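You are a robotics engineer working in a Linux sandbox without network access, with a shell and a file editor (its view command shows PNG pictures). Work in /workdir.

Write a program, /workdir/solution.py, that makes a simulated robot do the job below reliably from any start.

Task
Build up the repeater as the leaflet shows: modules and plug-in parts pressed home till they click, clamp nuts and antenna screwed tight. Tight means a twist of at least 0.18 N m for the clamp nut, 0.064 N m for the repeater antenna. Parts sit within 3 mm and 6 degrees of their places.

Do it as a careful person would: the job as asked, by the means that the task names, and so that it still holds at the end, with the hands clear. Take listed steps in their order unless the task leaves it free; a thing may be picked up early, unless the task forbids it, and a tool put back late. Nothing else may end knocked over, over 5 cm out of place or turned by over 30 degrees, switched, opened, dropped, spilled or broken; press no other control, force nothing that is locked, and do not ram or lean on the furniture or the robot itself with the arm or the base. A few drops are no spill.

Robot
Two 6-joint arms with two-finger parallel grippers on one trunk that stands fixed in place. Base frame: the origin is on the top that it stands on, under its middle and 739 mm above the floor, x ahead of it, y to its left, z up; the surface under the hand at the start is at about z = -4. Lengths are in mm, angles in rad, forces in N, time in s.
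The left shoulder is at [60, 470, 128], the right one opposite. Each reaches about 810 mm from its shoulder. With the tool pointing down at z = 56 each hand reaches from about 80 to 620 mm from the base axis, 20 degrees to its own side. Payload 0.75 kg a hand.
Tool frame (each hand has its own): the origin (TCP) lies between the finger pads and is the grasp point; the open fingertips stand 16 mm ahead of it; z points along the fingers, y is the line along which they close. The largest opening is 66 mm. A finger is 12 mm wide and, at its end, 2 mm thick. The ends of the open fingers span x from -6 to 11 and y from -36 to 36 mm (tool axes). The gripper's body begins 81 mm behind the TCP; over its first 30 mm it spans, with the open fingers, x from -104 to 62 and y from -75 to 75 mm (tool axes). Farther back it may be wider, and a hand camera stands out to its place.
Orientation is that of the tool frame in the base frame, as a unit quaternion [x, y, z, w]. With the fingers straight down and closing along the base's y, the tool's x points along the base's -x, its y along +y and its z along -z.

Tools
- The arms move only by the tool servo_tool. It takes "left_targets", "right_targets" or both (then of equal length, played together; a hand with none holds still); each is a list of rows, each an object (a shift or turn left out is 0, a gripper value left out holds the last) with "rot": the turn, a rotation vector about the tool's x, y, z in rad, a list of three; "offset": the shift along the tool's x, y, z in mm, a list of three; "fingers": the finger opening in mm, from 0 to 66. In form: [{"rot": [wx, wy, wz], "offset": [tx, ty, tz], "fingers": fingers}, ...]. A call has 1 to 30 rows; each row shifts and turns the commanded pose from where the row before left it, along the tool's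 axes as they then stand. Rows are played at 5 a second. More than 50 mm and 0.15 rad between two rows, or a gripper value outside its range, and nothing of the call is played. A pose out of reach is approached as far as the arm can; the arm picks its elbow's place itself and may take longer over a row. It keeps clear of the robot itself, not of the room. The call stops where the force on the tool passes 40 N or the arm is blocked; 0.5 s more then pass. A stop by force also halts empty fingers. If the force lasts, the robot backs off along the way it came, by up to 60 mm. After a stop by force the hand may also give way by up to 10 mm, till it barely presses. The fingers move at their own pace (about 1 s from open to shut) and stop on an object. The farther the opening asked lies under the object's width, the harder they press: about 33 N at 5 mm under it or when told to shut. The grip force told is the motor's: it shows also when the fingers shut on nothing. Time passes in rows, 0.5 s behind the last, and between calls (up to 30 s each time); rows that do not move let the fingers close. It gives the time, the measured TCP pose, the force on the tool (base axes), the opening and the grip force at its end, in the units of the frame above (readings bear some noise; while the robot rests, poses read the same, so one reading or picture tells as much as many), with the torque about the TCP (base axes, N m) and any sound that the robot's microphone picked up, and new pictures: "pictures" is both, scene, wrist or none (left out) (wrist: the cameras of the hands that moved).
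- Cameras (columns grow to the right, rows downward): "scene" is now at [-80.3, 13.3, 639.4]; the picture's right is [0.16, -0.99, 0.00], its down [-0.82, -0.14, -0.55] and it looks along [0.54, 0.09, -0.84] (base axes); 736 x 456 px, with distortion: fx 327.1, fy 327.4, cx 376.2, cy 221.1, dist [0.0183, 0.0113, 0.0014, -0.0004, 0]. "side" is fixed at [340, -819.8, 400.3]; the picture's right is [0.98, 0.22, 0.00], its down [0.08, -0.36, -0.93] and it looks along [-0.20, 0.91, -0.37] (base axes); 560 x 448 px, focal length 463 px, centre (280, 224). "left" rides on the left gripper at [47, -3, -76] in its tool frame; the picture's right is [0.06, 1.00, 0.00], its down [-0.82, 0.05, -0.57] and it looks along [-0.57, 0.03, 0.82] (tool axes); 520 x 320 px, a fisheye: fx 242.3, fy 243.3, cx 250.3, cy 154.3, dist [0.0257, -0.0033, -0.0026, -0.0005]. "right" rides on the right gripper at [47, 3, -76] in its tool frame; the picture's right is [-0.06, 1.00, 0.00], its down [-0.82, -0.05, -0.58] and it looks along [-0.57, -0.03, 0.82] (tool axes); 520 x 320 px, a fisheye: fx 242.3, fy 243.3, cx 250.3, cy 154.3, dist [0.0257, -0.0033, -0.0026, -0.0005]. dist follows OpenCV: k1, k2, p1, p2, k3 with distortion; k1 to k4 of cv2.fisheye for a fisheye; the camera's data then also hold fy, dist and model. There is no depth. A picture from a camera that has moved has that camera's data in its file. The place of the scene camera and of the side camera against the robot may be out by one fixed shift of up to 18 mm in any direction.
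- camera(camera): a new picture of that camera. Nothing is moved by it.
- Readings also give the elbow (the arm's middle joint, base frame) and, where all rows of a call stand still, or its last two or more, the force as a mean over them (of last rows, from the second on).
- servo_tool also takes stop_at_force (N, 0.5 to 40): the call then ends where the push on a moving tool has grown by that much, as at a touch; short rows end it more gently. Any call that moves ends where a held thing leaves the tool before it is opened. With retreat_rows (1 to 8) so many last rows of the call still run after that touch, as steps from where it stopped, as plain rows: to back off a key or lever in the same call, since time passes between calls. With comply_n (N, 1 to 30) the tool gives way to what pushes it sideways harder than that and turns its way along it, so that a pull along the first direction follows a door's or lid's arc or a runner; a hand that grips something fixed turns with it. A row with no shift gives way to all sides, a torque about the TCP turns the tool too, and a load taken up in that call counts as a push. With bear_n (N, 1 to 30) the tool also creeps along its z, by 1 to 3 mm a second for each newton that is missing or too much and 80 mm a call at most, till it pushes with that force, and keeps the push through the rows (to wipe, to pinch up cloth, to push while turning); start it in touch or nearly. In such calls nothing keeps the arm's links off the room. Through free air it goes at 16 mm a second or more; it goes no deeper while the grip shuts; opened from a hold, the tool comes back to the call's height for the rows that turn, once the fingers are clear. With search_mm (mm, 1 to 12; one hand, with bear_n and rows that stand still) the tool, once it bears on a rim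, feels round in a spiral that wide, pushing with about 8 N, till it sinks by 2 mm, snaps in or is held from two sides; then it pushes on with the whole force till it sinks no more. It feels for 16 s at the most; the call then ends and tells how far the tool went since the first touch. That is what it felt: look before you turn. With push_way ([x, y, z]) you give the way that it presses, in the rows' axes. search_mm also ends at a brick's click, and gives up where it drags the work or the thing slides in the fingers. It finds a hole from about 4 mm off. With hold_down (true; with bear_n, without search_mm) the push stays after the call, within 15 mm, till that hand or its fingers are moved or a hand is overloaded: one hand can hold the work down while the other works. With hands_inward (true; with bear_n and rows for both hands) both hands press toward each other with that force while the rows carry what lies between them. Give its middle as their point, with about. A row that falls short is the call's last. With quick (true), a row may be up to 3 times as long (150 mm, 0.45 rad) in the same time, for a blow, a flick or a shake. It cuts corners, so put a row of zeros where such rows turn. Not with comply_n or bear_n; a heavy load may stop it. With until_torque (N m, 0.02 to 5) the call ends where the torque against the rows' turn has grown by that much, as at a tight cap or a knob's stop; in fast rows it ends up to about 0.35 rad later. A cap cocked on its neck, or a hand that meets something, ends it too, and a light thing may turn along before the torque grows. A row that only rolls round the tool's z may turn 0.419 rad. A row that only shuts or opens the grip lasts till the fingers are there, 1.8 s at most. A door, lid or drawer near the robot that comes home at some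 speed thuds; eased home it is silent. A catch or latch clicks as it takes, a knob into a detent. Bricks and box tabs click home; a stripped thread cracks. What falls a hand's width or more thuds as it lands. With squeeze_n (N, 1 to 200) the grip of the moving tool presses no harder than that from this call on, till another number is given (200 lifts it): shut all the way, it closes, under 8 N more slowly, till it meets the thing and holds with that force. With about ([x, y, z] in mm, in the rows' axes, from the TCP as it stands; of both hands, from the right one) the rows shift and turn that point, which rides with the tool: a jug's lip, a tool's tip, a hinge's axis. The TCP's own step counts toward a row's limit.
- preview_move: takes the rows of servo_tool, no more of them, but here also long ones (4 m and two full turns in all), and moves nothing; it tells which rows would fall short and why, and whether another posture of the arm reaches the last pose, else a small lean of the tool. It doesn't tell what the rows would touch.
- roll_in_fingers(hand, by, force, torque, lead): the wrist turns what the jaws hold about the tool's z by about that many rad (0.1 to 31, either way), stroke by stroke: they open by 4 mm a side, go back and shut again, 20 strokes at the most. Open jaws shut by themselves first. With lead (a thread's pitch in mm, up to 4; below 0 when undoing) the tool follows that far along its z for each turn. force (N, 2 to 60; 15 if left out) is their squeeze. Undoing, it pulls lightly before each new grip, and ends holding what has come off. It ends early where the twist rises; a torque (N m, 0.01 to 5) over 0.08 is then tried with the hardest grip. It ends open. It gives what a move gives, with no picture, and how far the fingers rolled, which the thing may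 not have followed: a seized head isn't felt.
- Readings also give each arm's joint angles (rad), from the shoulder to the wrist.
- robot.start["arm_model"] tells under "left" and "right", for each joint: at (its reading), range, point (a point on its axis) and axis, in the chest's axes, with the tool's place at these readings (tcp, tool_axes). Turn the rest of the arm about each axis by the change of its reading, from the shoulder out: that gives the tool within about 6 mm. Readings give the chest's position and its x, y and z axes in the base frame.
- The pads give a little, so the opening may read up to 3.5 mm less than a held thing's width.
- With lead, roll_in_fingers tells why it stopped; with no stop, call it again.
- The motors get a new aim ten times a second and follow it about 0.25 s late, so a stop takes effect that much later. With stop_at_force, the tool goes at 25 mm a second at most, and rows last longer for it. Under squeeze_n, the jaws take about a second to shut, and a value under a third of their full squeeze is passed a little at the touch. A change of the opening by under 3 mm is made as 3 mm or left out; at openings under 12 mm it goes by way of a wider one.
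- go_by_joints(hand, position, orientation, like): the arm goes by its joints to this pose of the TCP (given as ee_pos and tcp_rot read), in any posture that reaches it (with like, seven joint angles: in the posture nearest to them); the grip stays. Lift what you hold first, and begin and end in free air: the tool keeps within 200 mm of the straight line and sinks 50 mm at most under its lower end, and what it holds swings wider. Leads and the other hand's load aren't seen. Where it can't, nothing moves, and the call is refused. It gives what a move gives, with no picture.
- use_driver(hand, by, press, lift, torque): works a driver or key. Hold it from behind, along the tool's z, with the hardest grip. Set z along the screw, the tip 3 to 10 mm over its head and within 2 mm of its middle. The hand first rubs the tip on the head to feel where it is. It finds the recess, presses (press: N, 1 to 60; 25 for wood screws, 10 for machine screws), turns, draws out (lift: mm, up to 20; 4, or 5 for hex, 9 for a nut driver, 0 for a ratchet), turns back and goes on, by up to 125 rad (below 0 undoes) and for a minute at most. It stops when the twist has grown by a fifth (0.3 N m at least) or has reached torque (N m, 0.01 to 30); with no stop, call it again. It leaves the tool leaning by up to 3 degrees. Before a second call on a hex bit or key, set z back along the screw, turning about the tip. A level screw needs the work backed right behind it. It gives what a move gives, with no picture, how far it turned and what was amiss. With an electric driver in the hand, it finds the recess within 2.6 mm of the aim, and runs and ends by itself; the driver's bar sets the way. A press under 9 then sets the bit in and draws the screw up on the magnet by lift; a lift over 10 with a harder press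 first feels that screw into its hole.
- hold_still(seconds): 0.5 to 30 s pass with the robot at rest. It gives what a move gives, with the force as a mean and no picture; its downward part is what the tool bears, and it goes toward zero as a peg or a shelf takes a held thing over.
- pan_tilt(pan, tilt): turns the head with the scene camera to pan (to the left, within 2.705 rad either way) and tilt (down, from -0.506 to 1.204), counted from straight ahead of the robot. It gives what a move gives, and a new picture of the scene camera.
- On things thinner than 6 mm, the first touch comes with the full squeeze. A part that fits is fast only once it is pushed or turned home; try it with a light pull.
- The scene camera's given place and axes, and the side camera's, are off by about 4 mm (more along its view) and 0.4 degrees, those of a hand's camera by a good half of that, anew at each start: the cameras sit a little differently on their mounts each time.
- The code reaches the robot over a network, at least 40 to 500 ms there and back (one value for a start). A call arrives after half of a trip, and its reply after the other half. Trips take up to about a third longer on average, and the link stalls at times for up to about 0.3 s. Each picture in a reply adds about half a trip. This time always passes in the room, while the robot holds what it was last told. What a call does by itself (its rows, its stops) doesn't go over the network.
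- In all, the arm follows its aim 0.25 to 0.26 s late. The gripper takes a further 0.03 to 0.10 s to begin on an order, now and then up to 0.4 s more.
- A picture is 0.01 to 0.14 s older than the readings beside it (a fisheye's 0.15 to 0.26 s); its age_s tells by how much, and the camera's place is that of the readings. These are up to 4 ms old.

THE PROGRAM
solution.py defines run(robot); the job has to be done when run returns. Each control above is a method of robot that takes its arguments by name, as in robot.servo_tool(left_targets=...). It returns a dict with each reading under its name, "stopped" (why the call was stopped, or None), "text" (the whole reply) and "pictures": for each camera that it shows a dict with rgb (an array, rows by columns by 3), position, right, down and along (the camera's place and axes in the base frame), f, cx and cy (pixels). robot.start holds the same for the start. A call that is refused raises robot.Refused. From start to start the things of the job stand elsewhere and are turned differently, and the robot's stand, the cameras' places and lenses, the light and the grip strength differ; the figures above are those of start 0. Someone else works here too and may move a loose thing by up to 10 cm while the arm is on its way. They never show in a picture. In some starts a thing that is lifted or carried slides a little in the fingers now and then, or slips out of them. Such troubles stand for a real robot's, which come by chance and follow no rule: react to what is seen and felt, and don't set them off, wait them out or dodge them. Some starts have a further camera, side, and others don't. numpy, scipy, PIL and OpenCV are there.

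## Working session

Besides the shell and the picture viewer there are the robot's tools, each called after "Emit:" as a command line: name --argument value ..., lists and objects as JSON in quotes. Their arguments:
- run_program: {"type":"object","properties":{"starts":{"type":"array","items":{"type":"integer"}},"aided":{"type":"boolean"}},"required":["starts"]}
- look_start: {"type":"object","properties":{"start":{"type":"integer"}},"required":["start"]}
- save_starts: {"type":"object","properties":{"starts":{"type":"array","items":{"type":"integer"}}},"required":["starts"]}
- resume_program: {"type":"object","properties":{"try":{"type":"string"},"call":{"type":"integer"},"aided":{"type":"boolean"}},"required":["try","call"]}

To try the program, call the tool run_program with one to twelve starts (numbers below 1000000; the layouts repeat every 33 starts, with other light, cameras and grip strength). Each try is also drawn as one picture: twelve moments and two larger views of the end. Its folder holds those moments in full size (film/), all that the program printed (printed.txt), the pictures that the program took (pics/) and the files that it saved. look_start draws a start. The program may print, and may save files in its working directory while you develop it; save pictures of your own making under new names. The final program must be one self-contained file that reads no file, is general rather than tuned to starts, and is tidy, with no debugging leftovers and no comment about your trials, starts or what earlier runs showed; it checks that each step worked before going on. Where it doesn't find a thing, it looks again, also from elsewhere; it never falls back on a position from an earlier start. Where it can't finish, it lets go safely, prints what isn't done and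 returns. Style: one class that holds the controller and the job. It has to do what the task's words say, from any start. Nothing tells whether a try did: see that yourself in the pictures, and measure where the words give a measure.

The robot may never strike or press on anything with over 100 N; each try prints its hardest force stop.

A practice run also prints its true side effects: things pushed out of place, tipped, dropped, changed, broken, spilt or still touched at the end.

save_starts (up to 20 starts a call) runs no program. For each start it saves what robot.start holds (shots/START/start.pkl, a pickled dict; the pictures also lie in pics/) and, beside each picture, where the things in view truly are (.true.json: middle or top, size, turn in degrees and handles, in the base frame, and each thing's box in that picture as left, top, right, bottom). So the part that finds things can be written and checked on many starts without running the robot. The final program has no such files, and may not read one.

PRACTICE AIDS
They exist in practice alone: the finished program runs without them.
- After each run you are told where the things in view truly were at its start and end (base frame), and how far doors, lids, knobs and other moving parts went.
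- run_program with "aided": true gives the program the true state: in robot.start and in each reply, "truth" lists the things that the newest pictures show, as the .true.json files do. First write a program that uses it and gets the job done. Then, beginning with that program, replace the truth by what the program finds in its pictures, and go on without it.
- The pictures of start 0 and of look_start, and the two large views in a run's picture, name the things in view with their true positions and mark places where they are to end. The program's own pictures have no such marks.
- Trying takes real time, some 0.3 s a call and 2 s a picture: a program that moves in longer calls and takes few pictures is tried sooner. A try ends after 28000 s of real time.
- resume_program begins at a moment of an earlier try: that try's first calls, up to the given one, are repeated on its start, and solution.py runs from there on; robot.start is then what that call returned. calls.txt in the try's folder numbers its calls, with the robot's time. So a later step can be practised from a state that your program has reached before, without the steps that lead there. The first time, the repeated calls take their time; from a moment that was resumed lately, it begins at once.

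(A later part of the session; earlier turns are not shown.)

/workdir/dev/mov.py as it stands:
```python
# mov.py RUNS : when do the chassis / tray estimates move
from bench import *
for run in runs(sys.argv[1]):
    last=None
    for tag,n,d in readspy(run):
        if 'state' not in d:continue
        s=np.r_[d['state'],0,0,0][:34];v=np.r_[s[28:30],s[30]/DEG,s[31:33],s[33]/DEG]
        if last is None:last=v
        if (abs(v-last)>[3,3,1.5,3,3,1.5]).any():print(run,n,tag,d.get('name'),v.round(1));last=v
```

Emit:
run_program --starts '[429,430,432,433,436,437,441,447,450,451,453,457]' --aided true

```text
start 429: the program ran to its end; ended at 2274 s after 869 calls; force stops 0; side effects: none; picture: runs/038_start429/film.png
truly, at the start (base frame, mm): clamp bar middle [161.0, 145.0, 13.0], turned -85.0 degrees; power module middle [397.0, 431.0, 12.0], turned -105.0 degrees; receiver module middle [53.0, 224.0, 12.0], turned -87.0 degrees; control module middle [349.0, 658.0, 12.0], turned -66.0 degrees; transmitter module middle [250.0, 441.0, 12.0], turned 163.0 degrees; orange link plug middle [68.0, -215.0, 2.0], turned -21.0 degrees; white link plug middle [44.0, 114.0, 2.0], turned 87.0 degrees; black link plug middle [518.0, -197.0, 2.0], turned -178.0 degrees; purple channel crystal middle [196.0, -341.0, 1.0], turned 0.0 degrees; teal channel crystal middle [156.0, -282.0, 1.0], turned 41.0 degrees; pink channel crystal middle [445.0, -99.0, 1.0], turned 82.0 degrees; brown channel crystal middle [174.0, -83.0, 1.0], turned 15.0 degrees; blade fuse middle [404.0, 89.0, 0.0], turned 170.0 degrees; blade fuse middle [280.0, -305.0, 0.0], turned -114.0 degrees; plan key middle [222.0, -251.0, 27.0], turned -89.0 degrees; squelch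 knob middle [161.0, -22.0, 5.0], turned -41.0 degrees
truly, at the end (base frame, mm): clamp bar middle [332.0, 141.0, 72.0], turned -90.0 degrees; power module middle [286.0, 219.0, 38.0], turned -90.0 degrees; receiver module middle [286.0, 167.0, 38.0], turned -90.0 degrees; control module middle [287.0, 115.0, 43.0], turned -90.0 degrees; transmitter module middle [287.0, 63.0, 38.0], turned -90.0 degrees; orange link plug middle [238.0, 192.0, 73.0], turned 90.0 degrees; white link plug middle [238.0, 140.0, 73.0], turned 90.0 degrees; black link plug middle [239.0, 89.0, 73.0], turned 90.0 degrees; purple channel crystal middle [270.0, 167.0, 76.0], turned -89.0 degrees; teal channel crystal middle [300.0, 167.0, 76.0], turned 89.0 degrees; pink channel crystal middle [271.0, 63.0, 76.0], turned 90.0 degrees; brown channel crystal middle [301.0, 63.0, 76.0], turned 90.0 degrees; blade fuse middle [300.0, 219.0, 75.0], turned 90.0 degrees; blade fuse middle [270.0, 219.0, 74.0], turned -90.0 degrees; plan key middle [271.0, 114.0, 81.0], turned -91.0 degrees; squelch knob middle [301.0, 115.0, 77.0], turned -168.0 degrees
#115 receiver module it does not stand in its seat
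#869 The repeater is built up.

start 430: the program ran to its end; ended at 2470 s after 847 calls; force stops 2, the hardest at 40 N; side effects: none; picture: runs/038_start430/film.png
truly, at the start (base frame, mm): clamp bar middle [186.0, 216.0, 14.0], turned -72.0 degrees; power module middle [382.0, 532.0, 13.0], turned -4.0 degrees; receiver module middle [100.0, 240.0, 13.0], turned -174.0 degrees; control module middle [142.0, 660.0, 13.0], turned 168.0 degrees; transmitter module middle [209.0, 478.0, 13.0], turned -170.0 degrees; orange link plug middle [95.0, -58.0, 3.0], turned 165.0 degrees; white link plug middle [366.0, -244.0, 3.0], turned -155.0 degrees; black link plug middle [429.0, -244.0, 3.0], turned -148.0 degrees; purple channel crystal middle [199.0, 34.0, 3.0], turned 49.0 degrees; teal channel crystal middle [531.0, -47.0, 3.0], turned -37.0 degrees; pink channel crystal middle [449.0, 66.0, 3.0], turned 61.0 degrees; brown channel crystal middle [47.0, 93.0, 3.0], turned -49.0 degrees; blade fuse middle [478.0, -64.0, 2.0], turned 118.0 degrees; blade fuse middle [202.0, -55.0, 2.0], turned -26.0 degrees; plan key middle [284.0, -192.0, 28.0], turned -85.0 degrees; squelch knob middle [528.0, -105.0, 6.0], turned -96.0 degrees
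truly, at the end (base frame, mm): clamp bar middle [365.0, 207.0, 74.0], turned 95.0 degrees; power module middle [312.0, 280.0, 39.0], turned -85.0 degrees; receiver module middle [317.0, 229.0, 39.0], turned -85.0 degrees; control module middle [321.0, 177.0, 44.0], turned -85.0 degrees; transmitter module middle [326.0, 125.0, 39.0], turned -85.0 degrees; orange link plug middle [267.0, 250.0, 74.0], turned 95.0 degrees; white link plug middle [272.0, 198.0, 74.0], turned 95.0 degrees; black link plug middle [276.0, 146.0, 74.0], turned 95.0 degrees; purple channel crystal middle [301.0, 227.0, 77.0], turned 95.0 degrees; teal channel crystal middle [331.0, 230.0, 77.0], turned 94.0 degrees; pink channel crystal middle [310.0, 123.0, 77.0], turned 96.0 degrees; brown channel crystal middle [340.0, 126.0, 77.0], turned 94.0 degrees; blade fuse middle [296.0, 279.0, 75.0], turned -85.0 degrees; blade fuse middle [326.0, 282.0, 75.0], turned 95.0 degrees; plan key middle [306.0, 175.0, 82.0], turned 95.0 degrees; squelch knob middle [335.0, 178.0, 78.0], turned -122.0 degrees
#163 transmitter module the force on the tool passed its limit at 
#847 The repeater is built up.

start 432: the program ran to its end; ended at 1901 s after 779 calls; force stops 0; side effects: none; picture: runs/038_start432/film.png
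truly, at the start (base frame, mm): clamp bar middle [198.0, 48.0, 11.0], turned -99.0 degrees; power module middle [450.0, 425.0, 10.0], turned 76.0 degrees; receiver module middle [242.0, 276.0, 10.0], turned -147.0 degrees; control module middle [264.0, 432.0, 10.0], turned -109.0 degrees; transmitter module middle [425.0, 286.0, 10.0], turned -59.0 degrees; orange link plug middle [321.0, -224.0, 17.0], turned -87.0 degrees; white link plug middle [185.0, -259.0, 0.0], turned 29.0 degrees; black link plug middle [192.0, -139.0, 0.0], turned -176.0 degrees; purple channel crystal middle [631.0, -196.0, -1.0], turned -91.0 degrees; teal channel crystal middle [251.0, -247.0, -1.0], turned 151.0 degrees; pink channel crystal middle [283.0, -388.0, -1.0], turned 138.0 degrees; brown channel crystal middle [550.0, -189.0, -1.0], turned 159.0 degrees; blade fuse middle [252.0, -317.0, -2.0], turned 91.0 degrees; blade fuse middle [500.0, -52.0, -2.0], turned 175.0 degrees; plan key middle [328.0, -343.0, 25.0], turned -87.0 degrees; squelch knob middle [463.0, -384.0, 3.0], turned -60.0 degrees
truly, at the end (base frame, mm): clamp bar middle [419.0, 48.0, 71.0], turned -89.0 degrees; power module middle [373.0, 125.0, 36.0], turned -89.0 degrees; receiver module middle [373.0, 73.0, 36.0], turned -89.0 degrees; control module middle [374.0, 21.0, 41.0], turned -89.0 degrees; transmitter module middle [375.0, -31.0, 36.0], turned -89.0 degrees; orange link plug middle [325.0, 98.0, 71.0], turned -89.0 degrees; white link plug middle [326.0, 46.0, 71.0], turned 91.0 degrees; black link plug middle [326.0, -6.0, 71.0], turned 90.0 degrees; purple channel crystal middle [357.0, 73.0, 74.0], turned 91.0 degrees; teal channel crystal middle [387.0, 73.0, 74.0], turned 91.0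 degrees; pink channel crystal middle [359.0, -32.0, 74.0], turned 93.0 degrees; brown channel crystal middle [389.0, -31.0, 74.0], turned 91.0 degrees; blade fuse middle [357.0, 124.0, 73.0], turned 91.0 degrees; blade fuse middle [387.0, 125.0, 72.0], turned 91.0 degrees; plan key middle [358.0, 20.0, 79.0], turned -89.0 degrees; squelch knob middle [388.0, 21.0, 75.0], turned -136.0 degrees
#375 right clamp nut the fingers did not close on it
#376 right clamp nut the held thing left the tool; the commande
#779 The repeater is built up.

start 433: the program ran to its end; ended at 1983 s after 793 calls; force stops 0; side effects: none; picture: runs/038_start433/film.png
truly, at the start (base frame, mm): clamp bar middle [225.0, 92.0, 10.0], turned -92.0 degrees; power module middle [269.0, 552.0, 9.0], turned 141.0 degrees; receiver module middle [93.0, 270.0, 9.0], turned 145.0 degrees; control module middle [420.0, 265.0, 9.0], turned 95.0 degrees; transmitter module middle [437.0, 389.0, 9.0], turned -152.0 degrees; orange link plug middle [574.0, -272.0, -1.0], turned -179.0 degrees; white link plug middle [169.0, -47.0, -1.0], turned 93.0 degrees; black link plug middle [328.0, -90.0, -1.0], turned 163.0 degrees; purple channel crystal middle [489.0, -19.0, -2.0], turned 43.0 degrees; teal channel crystal middle [569.0, -191.0, -2.0], turned -88.0 degrees; pink channel crystal middle [194.0, -126.0, -2.0], turned 107.0 degrees; brown channel crystal middle [190.0, -276.0, -2.0], turned -47.0 degrees; blade fuse middle [141.0, 85.0, -3.0], turned -114.0 degrees; blade fuse middle [167.0, -188.0, -3.0], turned -31.0 degrees; plan key middle [331.0, -323.0, 24.0], turned -86.0 degrees; squelch knob middle [570.0, -339.0, 2.0], turned 73.0 degrees
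truly, at the end (base frame, mm): clamp bar middle [418.0, 75.0, 70.0], turned 94.0 degrees; power module middle [367.0, 149.0, 35.0], turned -86.0 degrees; receiver module middle [371.0, 97.0, 35.0], turned -86.0 degrees; control module middle [375.0, 45.0, 40.0], turned -86.0 degrees; transmitter module middle [379.0, -7.0, 35.0], turned -86.0 degrees; orange link plug middle [321.0, 120.0, 70.0], turned 94.0 degrees; white link plug middle [325.0, 68.0, 70.0], turned 94.0 degrees; black link plug middle [329.0, 16.0, 70.0], turned 95.0 degrees; purple channel crystal middle [355.0, 96.0, 73.0], turned 94.0 degrees; teal channel crystal middle [385.0, 98.0, 73.0], turned 95.0 degrees; pink channel crystal middle [363.0, -8.0, 73.0], turned 94.0 degrees; brown channel crystal middle [393.0, -5.0, 73.0], turned 94.0 degrees; blade fuse middle [381.0, 150.0, 71.0], turned 93.0 degrees; blade fuse middle [351.0, 148.0, 71.0], turned 94.0 degrees; plan key middle [358.0, 44.0, 78.0], turned -86.0 degrees; squelch knob middle [389.0, 46.0, 74.0], turned 18.0 degrees
#793 The repeater is built up.

start 436: the program ran to its end; ended at 2119 s after 770 calls; force stops 0; side effects: none; picture: runs/038_start436/film.png
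truly, at the start (base frame, mm): clamp bar middle [231.0, 76.0, 14.0], turned -89.0 degrees; power module middle [399.0, 345.0, 13.0], turned 88.0 degrees; receiver module middle [481.0, 118.0, 13.0], turned -176.0 degrees; control module middle [229.0, 511.0, 13.0], turned -136.0 degrees; transmitter module middle [221.0, 355.0, 13.0], turned 116.0 degrees; orange link plug middle [601.0, -219.0, 3.0], turned 177.0 degrees; white link plug middle [234.0, -399.0, 3.0], turned 5.0 degrees; black link plug middle [143.0, 31.0, 3.0], turned 122.0 degrees; purple channel crystal middle [131.0, -34.0, 2.0], turned 73.0 degrees; teal channel crystal middle [168.0, 169.0, 2.0], turned 50.0 degrees; pink channel crystal middle [407.0, -381.0, 2.0], turned 87.0 degrees; brown channel crystal middle [193.0, -66.0, 2.0], turned -170.0 degrees; blade fuse middle [217.0, -121.0, 1.0], turned -159.0 degrees; blade fuse middle [159.0, -188.0, 1.0], turned -136.0 degrees; plan key middle [307.0, -327.0, 28.0], turned -87.0 degrees; squelch knob middle [211.0, -334.0, 6.0], turned 119.0 degrees
truly, at the end (base frame, mm): clamp bar middle [405.0, 67.0, 73.0], turned -87.0 degrees; power module middle [356.0, 144.0, 38.0], turned -88.0 degrees; receiver module middle [358.0, 92.0, 38.0], turned -88.0 degrees; control module middle [361.0, 40.0, 44.0], turned -87.0 degrees; transmitter module middle [363.0, -12.0, 39.0], turned -87.0 degrees; orange link plug middle [309.0, 116.0, 74.0], turned 92.0 degrees; white link plug middle [312.0, 64.0, 74.0], turned 92.0 degrees; black link plug middle [314.0, 11.0, 74.0], turned 92.0 degrees; purple channel crystal middle [342.0, 91.0, 77.0], turned 92.0 degrees; teal channel crystal middle [372.0, 92.0, 77.0], turned 92.0 degrees; pink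 channel crystal middle [347.0, -13.0, 77.0], turned 93.0 degrees; brown channel crystal middle [377.0, -12.0, 77.0], turned 93.0 degrees; blade fuse middle [340.0, 143.0, 75.0], turned 92.0 degrees; blade fuse middle [370.0, 144.0, 75.0], turned 93.0 degrees; plan key middle [345.0, 38.0, 82.0], turned -86.0 degrees; squelch knob middle [375.0, 40.0, 78.0], turned -20.0 degrees
#770 The repeater is built up.

start 437: the program ran to its end; ended at 2049 s after 816 calls; force stops 0; side effects: none; picture: runs/038_start437/film.png
truly, at the start (base frame, mm): clamp bar middle [220.0, 192.0, 15.0], turned -89.0 degrees; power module middle [405.0, 482.0, 28.0], turned -81.0 degrees; receiver module middle [76.0, 301.0, 14.0], turned 79.0 degrees; control module middle [277.0, 615.0, 14.0], turned -53.0 degrees; transmitter module middle [389.0, 355.0, 14.0], turned 99.0 degrees; orange link plug middle [572.0, -132.0, 4.0], turned 126.0 degrees; white link plug middle [448.0, -324.0, 4.0], turned 179.0 degrees; black link plug middle [109.0, -135.0, 4.0], turned -135.0 degrees; purple channel crystal middle [188.0, -240.0, 4.0], turned 149.0 degrees; teal channel crystal middle [98.0, 50.0, 4.0], turned 1.0 degrees; pink channel crystal middle [212.0, -78.0, 4.0], turned -114.0 degrees; brown channel crystal middle [136.0, -292.0, 4.0], turned -43.0 degrees; blade fuse middle [176.0, 24.0, 3.0], turned 6.0 degrees; blade fuse middle [450.0, 11.0, 3.0], turned 129.0 degrees; plan key middle [295.0, -271.0, 29.0], turned -86.0 degrees; squelch knob middle [238.0, -33.0, 7.0], turned -174.0 degrees
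truly, at the end (base frame, mm): clamp bar middle [385.0, 126.0, 75.0], turned -86.0 degrees; power module middle [335.0, 201.0, 40.0], turned -86.0 degrees; receiver module middle [339.0, 149.0, 40.0], turned -86.0 degrees; control module middle [342.0, 97.0, 45.0], turned -87.0 degrees; transmitter module middle [345.0, 45.0, 40.0], turned -87.0 degrees; orange link plug middle [289.0, 172.0, 75.0], turned 93.0 degrees; white link plug middle [292.0, 120.0, 75.0], turned 93.0 degrees; black link plug middle [295.0, 68.0, 75.0], turned 94.0 degrees; purple channel crystal middle [323.0, 148.0, 78.0], turned 93.0 degrees; teal channel crystal middle [353.0, 150.0, 78.0], turned 93.0 degrees; pink channel crystal middle [329.0, 44.0, 78.0], turned 93.0 degrees; brown channel crystal middle [359.0, 46.0, 78.0], turned 94.0 degrees; blade fuse middle [320.0, 200.0, 76.0], turned -86.0 degrees; blade fuse middle [349.0, 202.0, 76.0], turned 93.0 degrees; plan key middle [326.0, 96.0, 83.0], turned -87.0 degrees; squelch knob middle [356.0, 98.0, 79.0], turned 40.0 degrees
#494 rear fuse it is not where it was
#816 The repeater is built up.

start 441: the program ran to its end; ended at 2001 s after 720 calls; force stops 0; side effects: none; picture: runs/038_start441/film.png
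truly, at the start (base frame, mm): clamp bar middle [201.0, -26.0, 13.0], turned -87.0 degrees; power module middle [163.0, 266.0, 12.0], turned 26.0 degrees; receiver module middle [352.0, 234.0, 12.0], turned -80.0 degrees; control module middle [240.0, 422.0, 12.0], turned 7.0 degrees; transmitter module middle [407.0, 371.0, 12.0], turned -12.0 degrees; orange link plug middle [460.0, -72.0, 2.0], turned -129.0 degrees; white link plug middle [500.0, -185.0, 2.0], turned 132.0 degrees; black link plug middle [437.0, 2.0, 2.0], turned 107.0 degrees; purple channel crystal middle [566.0, -303.0, 1.0], turned -122.0 degrees; teal channel crystal middle [629.0, -211.0, 1.0], turned 133.0 degrees; pink channel crystal middle [655.0, -355.0, 1.0], turned -74.0 degrees; brown channel crystal middle [118.0, -14.0, 1.0], turned 57.0 degrees; blade fuse middle [217.0, -210.0, 0.0], turned -178.0 degrees; blade fuse middle [522.0, -397.0, 0.0], turned 174.0 degrees; plan key middle [307.0, -368.0, 27.0], turned -83.0 degrees; squelch knob middle [299.0, -417.0, 5.0], turned 37.0 degrees
truly, at the end (base frame, mm): clamp bar middle [375.0, 33.0, 72.0], turned -83.0 degrees; power module middle [321.0, 105.0, 37.0], turned -83.0 degrees; receiver module middle [327.0, 54.0, 37.0], turned -84.0 degrees; control module middle [333.0, 2.0, 42.0], turned -83.0 degrees; transmitter module middle [340.0, -50.0, 38.0], turned -83.0 degrees; orange link plug middle [277.0, 74.0, 73.0], turned 97.0 degrees; white link plug middle [283.0, 23.0, 73.0], turned 97.0 degrees; black link plug middle [289.0, -29.0, 73.0], turned 97.0 degrees; purple channel crystal middle [312.0, 52.0, 76.0], turned 97.0 degrees; teal channel crystal middle [341.0, 55.0, 75.0], turned 97.0 degrees; pink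 channel crystal middle [324.0, -51.0, 76.0], turned 97.0 degrees; brown channel crystal middle [353.0, -48.0, 76.0], turned 97.0 degrees; blade fuse middle [305.0, 104.0, 73.0], turned 96.0 degrees; blade fuse middle [335.0, 107.0, 73.0], turned 97.0 degrees; plan key middle [318.0, 0.0, 81.0], turned -84.0 degrees; squelch knob middle [347.0, 4.0, 77.0], turned -43.0 degrees
#720 The repeater is built up.

start 447: the program ran to its end; ended at 2026 s after 736 calls; force stops 0; side effects: none; picture: runs/038_start447/film.png
truly, at the start (base frame, mm): clamp bar middle [164.0, 91.0, 10.0], turned -72.0 degrees; power module middle [290.0, 498.0, 9.0], turned 35.0 degrees; receiver module middle [391.0, 308.0, 9.0], turned -78.0 degrees; control module middle [483.0, 438.0, 9.0], turned -161.0 degrees; transmitter module middle [195.0, 298.0, 9.0], turned -96.0 degrees; orange link plug middle [471.0, -50.0, -1.0], turned -63.0 degrees; white link plug middle [129.0, -154.0, -1.0], turned 135.0 degrees; black link plug middle [582.0, -272.0, -1.0], turned -53.0 degrees; purple channel crystal middle [73.0, -227.0, -2.0], turned 174.0 degrees; teal channel crystal middle [508.0, -247.0, -2.0], turned 27.0 degrees; pink channel crystal middle [97.0, -275.0, -2.0], turned -109.0 degrees; brown channel crystal middle [459.0, -363.0, -2.0], turned -104.0 degrees; blade fuse middle [538.0, -336.0, -3.0], turned 36.0 degrees; blade fuse middle [198.0, -257.0, -3.0], turned -117.0 degrees; plan key middle [272.0, -301.0, 24.0], turned -90.0 degrees; squelch knob middle [391.0, -275.0, 20.0], turned 32.0 degrees
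truly, at the end (base frame, mm): clamp bar middle [383.0, 89.0, 69.0], turned -90.0 degrees; power module middle [339.0, 167.0, 34.0], turned -90.0 degrees; receiver module middle [338.0, 115.0, 34.0], turned -90.0 degrees; control module middle [338.0, 63.0, 40.0], turned -90.0 degrees; transmitter module middle [338.0, 11.0, 35.0], turned -90.0 degrees; orange link plug middle [291.0, 141.0, 70.0], turned 89.0 degrees; white link plug middle [290.0, 89.0, 70.0], turned 89.0 degrees; black link plug middle [290.0, 37.0, 70.0], turned 90.0 degrees; purple channel crystal middle [322.0, 115.0, 73.0], turned 90.0 degrees; teal channel crystal middle [352.0, 115.0, 73.0], turned 89.0 degrees; pink channel crystal middle [322.0, 11.0, 73.0], turned 90.0 degrees; brown channel crystal middle [352.0, 11.0, 73.0], turned 90.0 degrees; blade fuse middle [323.0, 167.0, 71.0], turned -89.0 degrees; blade fuse middle [353.0, 167.0, 71.0], turned 90.0 degrees; plan key middle [322.0, 63.0, 78.0], turned -89.0 degrees; squelch knob middle [352.0, 63.0, 74.0], turned 139.0 degrees
#736 The repeater is built up.

start 450: the program ran to its end; ended at 2046 s after 799 calls; force stops 0; side effects: none; picture: runs/038_start450/film.png
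truly, at the start (base frame, mm): clamp bar middle [244.0, -12.0, 15.0], turned -87.0 degrees; power module middle [444.0, 236.0, 14.0], turned 0.0 degrees; receiver module middle [293.0, 319.0, 14.0], turned -54.0 degrees; control module middle [238.0, 485.0, 14.0], turned -162.0 degrees; transmitter module middle [237.0, 191.0, 14.0], turned -97.0 degrees; orange link plug middle [102.0, -181.0, 4.0], turned 174.0 degrees; white link plug middle [149.0, -322.0, 4.0], turned -21.0 degrees; black link plug middle [165.0, 50.0, 4.0], turned -16.0 degrees; purple channel crystal middle [157.0, -129.0, 4.0], turned -162.0 degrees; teal channel crystal middle [531.0, -302.0, 4.0], turned -180.0 degrees; pink channel crystal middle [550.0, -347.0, 4.0], turned 117.0 degrees; brown channel crystal middle [476.0, -73.0, 4.0], turned -75.0 degrees; blade fuse middle [460.0, 70.0, 3.0], turned 144.0 degrees; blade fuse middle [282.0, -478.0, 3.0], turned -9.0 degrees; plan key middle [307.0, -389.0, 29.0], turned -86.0 degrees; squelch knob middle [214.0, -164.0, 7.0], turned 77.0 degrees
truly, at the end (base frame, mm): clamp bar middle [397.0, 8.0, 75.0], turned -86.0 degrees; power module middle [347.0, 83.0, 40.0], turned -86.0 degrees; receiver module middle [350.0, 31.0, 40.0], turned -87.0 degrees; control module middle [354.0, -21.0, 45.0], turned -86.0 degrees; transmitter module middle [357.0, -73.0, 40.0], turned -86.0 degrees; orange link plug middle [301.0, 54.0, 75.0], turned 93.0 degrees; white link plug middle [304.0, 2.0, 75.0], turned 94.0 degrees; black link plug middle [308.0, -50.0, 75.0], turned 94.0 degrees; purple channel crystal middle [335.0, 30.0, 78.0], turned 94.0 degrees; teal channel crystal middle [365.0, 32.0, 78.0], turned 94.0 degrees; pink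 channel crystal middle [341.0, -74.0, 78.0], turned 94.0 degrees; brown channel crystal middle [371.0, -72.0, 78.0], turned 94.0 degrees; blade fuse middle [361.0, 83.0, 76.0], turned 93.0 degrees; blade fuse middle [331.0, 82.0, 76.0], turned 94.0 degrees; plan key middle [338.0, -23.0, 83.0], turned -87.0 degrees; squelch knob middle [368.0, -20.0, 79.0], turned -12.0 degrees
#799 The repeater is built up.

start 451: the program ran to its end; ended at 1953 s after 841 calls; force stops 0; side effects: none; picture: runs/038_start451/film.png
truly, at the start (base frame, mm): clamp bar middle [258.0, -7.0, 9.0], turned -89.0 degrees; power module middle [414.0, 310.0, 8.0], turned -133.0 degrees; receiver module middle [287.0, 205.0, 8.0], turned 109.0 degrees; control module middle [484.0, 467.0, 8.0], turned 61.0 degrees; transmitter module middle [215.0, 347.0, 8.0], turned 154.0 degrees; orange link plug middle [205.0, -432.0, -2.0], turned -79.0 degrees; white link plug middle [195.0, -108.0, -2.0], turned 22.0 degrees; black link plug middle [212.0, -252.0, -2.0], turned 162.0 degrees; purple channel crystal middle [70.0, -285.0, -2.0], turned 45.0 degrees; teal channel crystal middle [159.0, 105.0, -2.0], turned -161.0 degrees; pink channel crystal middle [563.0, -244.0, -2.0], turned 125.0 degrees; brown channel crystal middle [493.0, -115.0, -2.0], turned -156.0 degrees; blade fuse middle [557.0, -420.0, -3.0], turned -48.0 degrees; blade fuse middle [520.0, -335.0, -3.0], turned -67.0 degrees; plan key middle [299.0, -381.0, 23.0], turned -91.0 degrees; squelch knob middle [389.0, -177.0, 19.0], turned 97.0 degrees
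truly, at the end (base frame, mm): clamp bar middle [419.0, 7.0, 69.0], turned -91.0 degrees; power module middle [375.0, 86.0, 34.0], turned -91.0 degrees; receiver module middle [374.0, 34.0, 34.0], turned -91.0 degrees; control module middle [374.0, -18.0, 39.0], turned -91.0 degrees; transmitter module middle [373.0, -70.0, 34.0], turned -91.0 degrees; orange link plug middle [327.0, 61.0, 69.0], turned 89.0 degrees; white link plug middle [326.0, 9.0, 69.0], turned 89.0 degrees; black link plug middle [325.0, -43.0, 69.0], turned 89.0 degrees; purple channel crystal middle [358.0, 34.0, 72.0], turned 89.0 degrees; teal channel crystal middle [388.0, 34.0, 72.0], turned 89.0 degrees; pink channel crystal middle [357.0, -70.0, 72.0], turned 89.0 degrees; brown channel crystal middle [387.0, -70.0, 72.0], turned 89.0 degrees; blade fuse middle [359.0, 86.0, 70.0], turned 89.0 degrees; blade fuse middle [389.0, 86.0, 70.0], turned 89.0 degrees; plan key middle [358.0, -17.0, 77.0], turned -90.0 degrees; squelch knob middle [388.0, -18.0, 73.0], turned 42.0 degrees
#841 The repeater is built up.

start 453: the program ran to its end; ended at 2377 s after 813 calls; force stops 0; side effects: none; picture: runs/038_start453/film.png
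truly, at the start (base frame, mm): clamp bar middle [252.0, 185.0, 12.0], turned -93.0 degrees; power module middle [455.0, 568.0, 11.0], turned 14.0 degrees; receiver module middle [431.0, 425.0, 11.0], turned -54.0 degrees; control module middle [323.0, 597.0, 11.0], turned -3.0 degrees; transmitter module middle [284.0, 458.0, 11.0], turned 96.0 degrees; orange link plug middle [138.0, -41.0, 1.0], turned 128.0 degrees; white link plug middle [469.0, 30.0, 1.0], turned -14.0 degrees; black link plug middle [503.0, -60.0, 1.0], turned -3.0 degrees; purple channel crystal middle [117.0, -226.0, 0.0], turned -90.0 degrees; teal channel crystal middle [483.0, 121.0, 0.0], turned 128.0 degrees; pink channel crystal middle [239.0, -87.0, 0.0], turned 173.0 degrees; brown channel crystal middle [176.0, 68.0, 0.0], turned -176.0 degrees; blade fuse middle [206.0, -200.0, -1.0], turned 135.0 degrees; blade fuse middle [502.0, -223.0, -1.0], turned -1.0 degrees; plan key middle [275.0, -191.0, 26.0], turned -94.0 degrees; squelch knob middle [526.0, -149.0, 4.0], turned -157.0 degrees
truly, at the end (base frame, mm): clamp bar middle [420.0, 190.0, 71.0], turned -94.0 degrees; power module middle [380.0, 271.0, 36.0], turned -94.0 degrees; receiver module middle [377.0, 219.0, 36.0], turned -94.0 degrees; control module middle [373.0, 167.0, 41.0], turned -94.0 degrees; transmitter module middle [369.0, 115.0, 37.0], turned -94.0 degrees; orange link plug middle [331.0, 248.0, 72.0], turned 86.0 degrees; white link plug middle [327.0, 196.0, 72.0], turned 86.0 degrees; black link plug middle [323.0, 144.0, 72.0], turned 86.0 degrees; purple channel crystal middle [361.0, 220.0, 75.0], turned 86.0 degrees; teal channel crystal middle [391.0, 218.0, 74.0], turned 86.0 degrees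; pink channel crystal middle [353.0, 116.0, 75.0], turned 85.0 degrees; brown channel crystal middle [383.0, 114.0, 75.0], turned 86.0 degrees; blade fuse middle [394.0, 270.0, 73.0], turned 86.0 degrees; blade fuse middle [364.0, 272.0, 72.0], turned 85.0 degrees; plan key middle [357.0, 168.0, 80.0], turned -93.0 degrees; squelch knob middle [387.0, 166.0, 76.0], turned 113.0 degrees
#813 The repeater is built up.

start 457: the program ran to its end; ended at 1979 s after 811 calls; force stops 0; side effects: none; picture: runs/038_start457/film.png
truly, at the start (base frame, mm): clamp bar middle [203.0, 83.0, 17.0], turned -89.0 degrees; power module middle [360.0, 607.0, 16.0], turned -47.0 degrees; receiver module middle [99.0, 113.0, 16.0], turned 7.0 degrees; control module middle [420.0, 368.0, 16.0], turned -87.0 degrees; transmitter module middle [258.0, 307.0, 16.0], turned 28.0 degrees; orange link plug middle [130.0, -231.0, 6.0], turned 125.0 degrees; white link plug middle [167.0, -326.0, 6.0], turned 128.0 degrees; black link plug middle [456.0, 47.0, 6.0], turned 52.0 degrees; purple channel crystal middle [137.0, -25.0, 5.0], turned 8.0 degrees; teal channel crystal middle [236.0, 96.0, 5.0], turned 23.0 degrees; pink channel crystal middle [217.0, -182.0, 5.0], turned -37.0 degrees; brown channel crystal middle [531.0, -206.0, 5.0], turned -100.0 degrees; blade fuse middle [236.0, -8.0, 4.0], turned 48.0 degrees; blade fuse middle [215.0, -93.0, 4.0], turned -77.0 degrees; plan key middle [272.0, -307.0, 31.0], turned -89.0 degrees; squelch knob middle [319.0, -392.0, 10.0], turned -4.0 degrees
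truly, at the end (base frame, mm): clamp bar middle [383.0, 85.0, 76.0], turned -90.0 degrees; power module middle [337.0, 162.0, 42.0], turned -90.0 degrees; receiver module middle [338.0, 110.0, 42.0], turned -90.0 degrees; control module middle [338.0, 58.0, 47.0], turned -90.0 degrees; transmitter module middle [338.0, 6.0, 42.0], turned -90.0 degrees; orange link plug middle [290.0, 136.0, 77.0], turned 90.0 degrees; white link plug middle [290.0, 84.0, 77.0], turned 90.0 degrees; black link plug middle [290.0, 32.0, 77.0], turned 89.0 degrees; purple channel crystal middle [322.0, 110.0, 80.0], turned 89.0 degrees; teal channel crystal middle [352.0, 110.0, 80.0], turned 90.0 degrees; pink channel crystal middle [322.0, 6.0, 80.0], turned 90.0 degrees; brown channel crystal middle [352.0, 6.0, 80.0], turned 91.0 degrees; blade fuse middle [321.0, 162.0, 78.0], turned 90.0 degrees; blade fuse middle [351.0, 162.0, 78.0], turned 89.0 degrees; plan key middle [322.0, 58.0, 85.0], turned -89.0 degrees; squelch knob middle [352.0, 58.0, 81.0], turned -146.0 degrees
#811 The repeater is built up.
```

```bash
cd /workdir && ls && cd dev && python mov.py 038 2>&1 | tail -20
```

```text
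dev
ds
final_034.py
pics
runs
shots
solution.py
src
src_bak_ctx10
src_bak_ctx11
src_bak_ctx12
src_bak_ctx13
src_bak_ctx14
src_bak_ctx15
src_bak_ctx7
src_bak_ctx8
src_bak_ctx9
start0
v
038_start432 381 rec right clamp nut [ 3.  -3.6 -2.1  0.  -0.1  0.1]
```

```bash
cd /workdir && ls runs | grep ^038 && cat dev/lg.sh && cat dev/sum.py | head -60
```

```text
038_start429
038_start430
038_start432
038_start433
038_start436
038_start437
038_start441
038_start447
038_start450
038_start451
038_start453
038_start457
#!/bin/bash
# lg.sh RUN FROM TO [exclude-regex]
awk -F'[# ]' -v a=$2 -v b=$3 '$2>=a && $2<=b' /workdir/runs/$1/dbg.txt | grep -v -E "${4:-SNAP|register True}" | sed 's/  */ /g;s/\[ /[/g;s/ \]/]/g' | cut -c1-${W:-140}
# sum.py regex RUN... : per part summary
import sys,re
for run in sys.argv[2:]:
    cur=None
    for l in open(f'/workdir/runs/{run}/dbg.txt'):
        m=re.match(r'#(\d+) (\d+) (.*)',l)
        if not m:continue
        n,t,s=int(m[1]),int(m[2]),m[3].strip();nums=lambda:[float(x) for x in re.findall(r'-?\d+\.?\d*',s)]
        if s.startswith('BEGIN'):cur=[f'{run[9:]}#{n} {s[6:]}:'];t0=t;name=s[6:]
        elif cur is None:continue
        elif s.startswith('PLAN'):cur.append('P'+re.search(r' (l|r)(eft|ight) w',s)[1]+re.search(r'w\d+',s)[0]+re.search(r' -?\d+>-?\d+',s)[0])
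        elif s.startswith('miss'):v=nums();cur.append(f'({v[0]:.1f},{v[1]:.1f} h{v[2]:.1f} f{v[8]:.0f})')
        elif s.startswith('SLID'):v=nums();cur.append(f'SLID{sum(x*x for x in v[2:5])**.5:.0f}/{sum(x*x for x in v[5:8])**.5:.0f}')
        elif s.startswith(('press','push')):v=nums();cur.append(f'{"pH"[s[1]=="u"]}{v[0]:.0f}:{v[3]:.0f}')
        elif s.startswith(('CALL','NOPLAN','SEARCH')):cur.append(s.split()[s[0]=='C'])
        elif s.startswith('settle'):v=nums();cur.append(f'set{v[2]:.0f}')
        elif s.startswith('inspect'):cur.append(f'i{nums()[0]*100:.0f}')
        elif 'heard' in s:cur.append('<'+re.search(r'heard: *(\w+)',s)[1]+'>')
        elif s.startswith('MISHAP'):cur.append('!'+s[7:][-38:])
        elif s.startswith('stroke'):v=nums();cur.append(f's{v[1]:.2f}{"T" if "True" in s else "F"}'.replace('0.','.') if v[1] else '')
        elif s.startswith(('DONE','GAVE')):
            if re.search(sys.argv[1],name):print(' '.join(filter(None,cur)),f'{t-t0}s',s[:4]*(s[0]=='G'))
            cur=None
```

```bash
cd /workdir && echo 429 && W=170 dev/lg.sh 038_start429 85 125 | head -70; echo 430; W=170 dev/lg.sh 038_start430 145 175 | head -60
```

```text
429
#89 316 fingers 0 -> 31.6 off [0.4 -0.9 -1.2] moved [0. 0.1 -0.1] 33.0
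#90 319 grip 0.89/101 [0.1 0.7 0.3 0. -0.1 0.1]
#92 327 grip 0.85/101 [0.2 0.4 0.4 -0.1 -0. 0.2]
#93 329 grip 0.82/102 [0.2 0.3 0.3 -0. -0.1 0.1]
#96 334 SLID 0.76/89 [0.2 0.8 0.5 3.4 -0.2 0.3]
#96 334 miss [-0.2 1.2 21.5 3.4 -0.1 0.1] [-2.9 1.4 6.6] out aim [0. 0.] lag [-0.1 -1.4 2.2]
#101 342 SLID 0.74/51 [0.1 1.4 0.2 3.6 -0.4 0.3]
#101 342 miss [0.1 1.9 22. 3.1 -0.2 0.] [-3.5 1.6 7.7] out aim [0. -0.8] lag [-0.1 -1.2 2.4]
#106 350 SLID 0.78/48 [-0. 4.8 -7.3 11.2 0. 0.]
#106 350 miss [-0.4 9.2 14.3 10.9 0.2 -0.3] [-4. 2. 6.8] out aim [0. -0.8] lag [-0.2 -1.3 1.7]
#111 358 grip 0.79/49 [-0.1 -0. 0.9 -0.3 0.7 0.1]
#111 358 miss [-0.5 2.9 18.7 -0.1 0.3 -0.1] [2.2 -2. 0.9] IN aim [0. -0.8] lag [-0.4 2. -1.2]
#114 363 fingers 37 -> 36.7 off [-0. 0.1 0.1] moved [0.1 0.2 -0.2] 0.1
#115 366 check_seat 0.45/97 [-0.6 3. 8. -2.4 0.4 -0.5]
#115 366 MISHAP receiver module it does not stand in its seat
#117 374 inspect receiver module left 0.91 False [-28. 3. 56.] [-0. -0.2 1.] [0.91]
#118 380 inspect receiver module left 0.88 True [-27. 3. 55.] [-0. -0.2 1.] [0.91, 0.85]
#118 380 PLAN receiver module left w32 c0.0 g0.0 2>-10 seat
#119 385 approach 0.91/104 [-0.5 -2.8 14.2 -11.1 0.6 -0.2]
#122 391 fingers 0 -> 31.9 off [0. 0.9 0.7] moved [0. -0. -0.3] 32.8
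#123 394 grip 0.82/116 [-0.1 0.4 -0.6 0.2 -0.5 -0.2]
#124 396 grip 0.82/116 [-0.1 0.2 -0.5 0.1 -0.5 -0.2]
#125 398 grip 0.82/116 [-0.1 0.3 -0.5 0.2 -0.5 -0.2]
430
#146 515 fingers 37 -> 36.5 off [-0.1 -0.2 -0.3] moved [-0.1 0.1 -0.1] 0.0
#147 518 check_seat 0.87/132 [-0.2 0.6 11.3 0.2 0.2 -0.1]
#150 527 press left 6 [0.5 -0.1 11.5] [0. 0.4 7.9]
#151 529 press left 11 [0.9 -0.2 10.2] [-1.4 0.7 12.9]
#152 531 press left 16 [1.6 -0.2 8.9] [3.6 -1.8 20.]
#153 533 servo_tool: None | heard: snap
#153 533 press left 21 [-0. 0.8 1.4] [3.3 -2.2 19.3]
#154 534 DONE control module
#154 534 BEGIN transmitter module
#155 540 inspect transmitter module left 0.98 False [-284. -86. 16.] [1. 0. -0.] [0.98]
#156 545 inspect transmitter module left 0.96 False [-285. -86. 16.] [1. 0. -0.] [0.98, 0.93]
#158 555 inspect transmitter module left 0.96 True [-284. -86. 15.] [1. 0. -0.] [0.97, 0.92, 0.99]
#158 555 NOPLAN transmitter module
#158 555 CALL plan_drag
#158 555 way left [29.1 7.4 0.] [0.1 0. -1.]
#159 562 approach 0.98/85 [-360. -114.8 4.3 -66.2 -72. -66.1]
#160 564 drag [-0.3 -0.1 0.5] [1.5 0.7 3.2]
#161 566 drag [-0.7 -0.1 0.9] [0.6 -0.5 4.1]
#162 568 drag [-1. 0.5 0.5] [-2.2 0.1 18.]
#163 570 servo_tool: stopped in row 5 (left hand): the force on the tool passed i | stopped in row 5 (left hand): the force on the tool passed its limit at 40 N (the read
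#163 570 MISHAP transmitter module the force on the tool passed its limit at 
#165 572 fingers 9 -> 8.0 off [-0.1 -0.3 0.2] moved [0. -0.1 -0.1] 0.0
#168 579 inspect transmitter module left 0.97 False [-285. -83. 16.] [-1. -0. -0.] [0.97]
#169 584 inspect transmitter module left 0.97 False [-286. -82. 16.] [-1. -0. -0.] [0.98, 0.95]
#171 593 inspect transmitter module left 0.97 True [-285. -82. 15.] [1. 0. -0.] [0.98, 0.93, 0.99]
#171 593 PLAN transmitter module left w60 c7.4 g1.0 -40>50 [-320. 140. 60.]
#172 598 approach 0.95/126 [-359.6 -110.2 3.1 -65.4 -72.1 -65.9]
#175 605 fingers 0 -> 59.5 off [0.6 0.6 -0.] moved [-0.2 0.5 -0.3] 32.8
```

```bash
cd /workdir && W=170 dev/lg.sh 038_start432 355 400 | head -80
```

```text
#357 906 stroke 5.3 0.11 False 5.29 [-0.6 -0.5 -3.5] [12.9 13.6 4.1] 0.06 24.1 29.0
#362 918 stroke 5.3 0.11 False 5.28 [-0.5 0.3 -3.3] [-0.6 -0.3 -0.8] 0.11 24.1 28.8
#365 922 servo_tool: stopped in row 3 (right hand): the torque grew by the amount | stopped in row 3 (right hand): the torque grew by the amount asked; the commanded pose
#368 925 stroke 5.3 0.11 True 0.17 [1.2 0.2 0.7] [-7.2 -7.6 -0.4] -0.07 24.1 29.7
#373 932 stroke 1.0 0.19 False 0.97 [1.1 0.9 -3.2] [11.2 11.9 0.1] 0.15 24.1 29.2
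#375 935 MISHAP right clamp nut the fingers did not close on it
#376 936 servo_tool: stopped in row 2 (right hand): the held thing left the tool; | stopped in row 2 (right hand): the held thing left the tool; the commanded pose is now
#376 936 MISHAP right clamp nut the held thing left the tool; the commande
#378 938 fingers 4 -> 4.0 off [0.1 0.3 0.8] moved [0.2 0.3 2.8] 0.0
#381 945 inspect right clamp nut right 0.93 False [120. 38. 90.] [-0. -0. 1.] [0.93]
#387 956 servo_tool: stopped in row 2 (right hand): the torque grew by the amount | stopped in row 2 (right hand): the torque grew by the amount asked; the commanded pose
#390 960 stroke 5.3 0.11 True 0.11 [-1.1 0.1 1.] [-2.3 -1.4 -0.4] -0.13 24.3 29.0
#393 963 servo_tool: stopped in row 3 (right hand): the torque grew by the amount | stopped in row 3 (right hand): the torque grew by the amount asked; the commanded pose
#396 966 stroke 1.0 0.19 True 0.39 [-2.1 1.1 -3.9] [0.4 1. 2.6] -0.15 24.8 29.3
```

```bash
cd /workdir && sed -n 360,400p runs/038_start432/calls.txt | cut -c1-260; grep -n "def " src/p8_handle.py
```

```text
360 914.1 s servo_tool
361 915.3 s servo_tool
362 918.5 s servo_tool
363 919.5 s servo_tool
364 920.8 s servo_tool
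365 921.8 s servo_tool
366 923.0 s servo_tool
367 923.8 s go_by_joints
368 924.9 s servo_tool
369 925.9 s servo_tool
370 927.2 s servo_tool
371 928.8 s servo_tool
372 931.2 s servo_tool
373 932.4 s servo_tool
374 933.4 s servo_tool
375 934.7 s servo_tool
376 936.3 s servo_tool
377 937.3 s servo_tool
378 938.5 s servo_tool
379 940.9 s servo_tool
380 941.7 s go_by_joints
381 945.1 s servo_tool
382 949.2 s servo_tool
383 952.1 s servo_tool
384 953.1 s servo_tool
385 954.5 s servo_tool
386 955.4 s servo_tool
387 956.4 s servo_tool
388 958.0 s servo_tool
389 958.7 s go_by_joints
390 959.5 s servo_tool
391 960.5 s servo_tool
392 961.7 s servo_tool
393 962.8 s servo_tool
394 964.0 s servo_tool
395 964.8 s go_by_joints
396 965.7 s servo_tool
397 966.6 s servo_tool
398 967.8 s servo_tool
399 968.8 s servo_tool
400 970.8 s servo_tool
4:    def check_grip(self, hand):
21:    def approach(self, part, hand, pose, opening):
32:    def pick(self, part, move):
60:    def let_go(self, hand, gape):
67:    def put(self, part, hand, pose):
79:    def grope(self, part, hand, pose):
91:    def lay_down(self, part, hand):
112:    def drag(self, part):
127:    def find_seat(self, part, hand):
143:    def landing(self, part, hand, rim):
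159:    def hover(self, part, hand):
170:    def check_room(self, hand, pose):
177:    def check_hold(self, part, hand, seat):
183:    def insert(self, part, hand):
223:    def sink(self, part, hand, pose):
232:    def feel(self, hand):
239:    def push_home(self, hand, pose, push, hardest):
248:    def check_seat(self, part, hand):
260:    def in_seat(self, part):
268:    def press(self, part):
281:    def roll(self, hand, angle, **options):
287:    def stroke(self, part, hand, pose, angle, push=0.0, **options):
308:    def screw(self, part):
```

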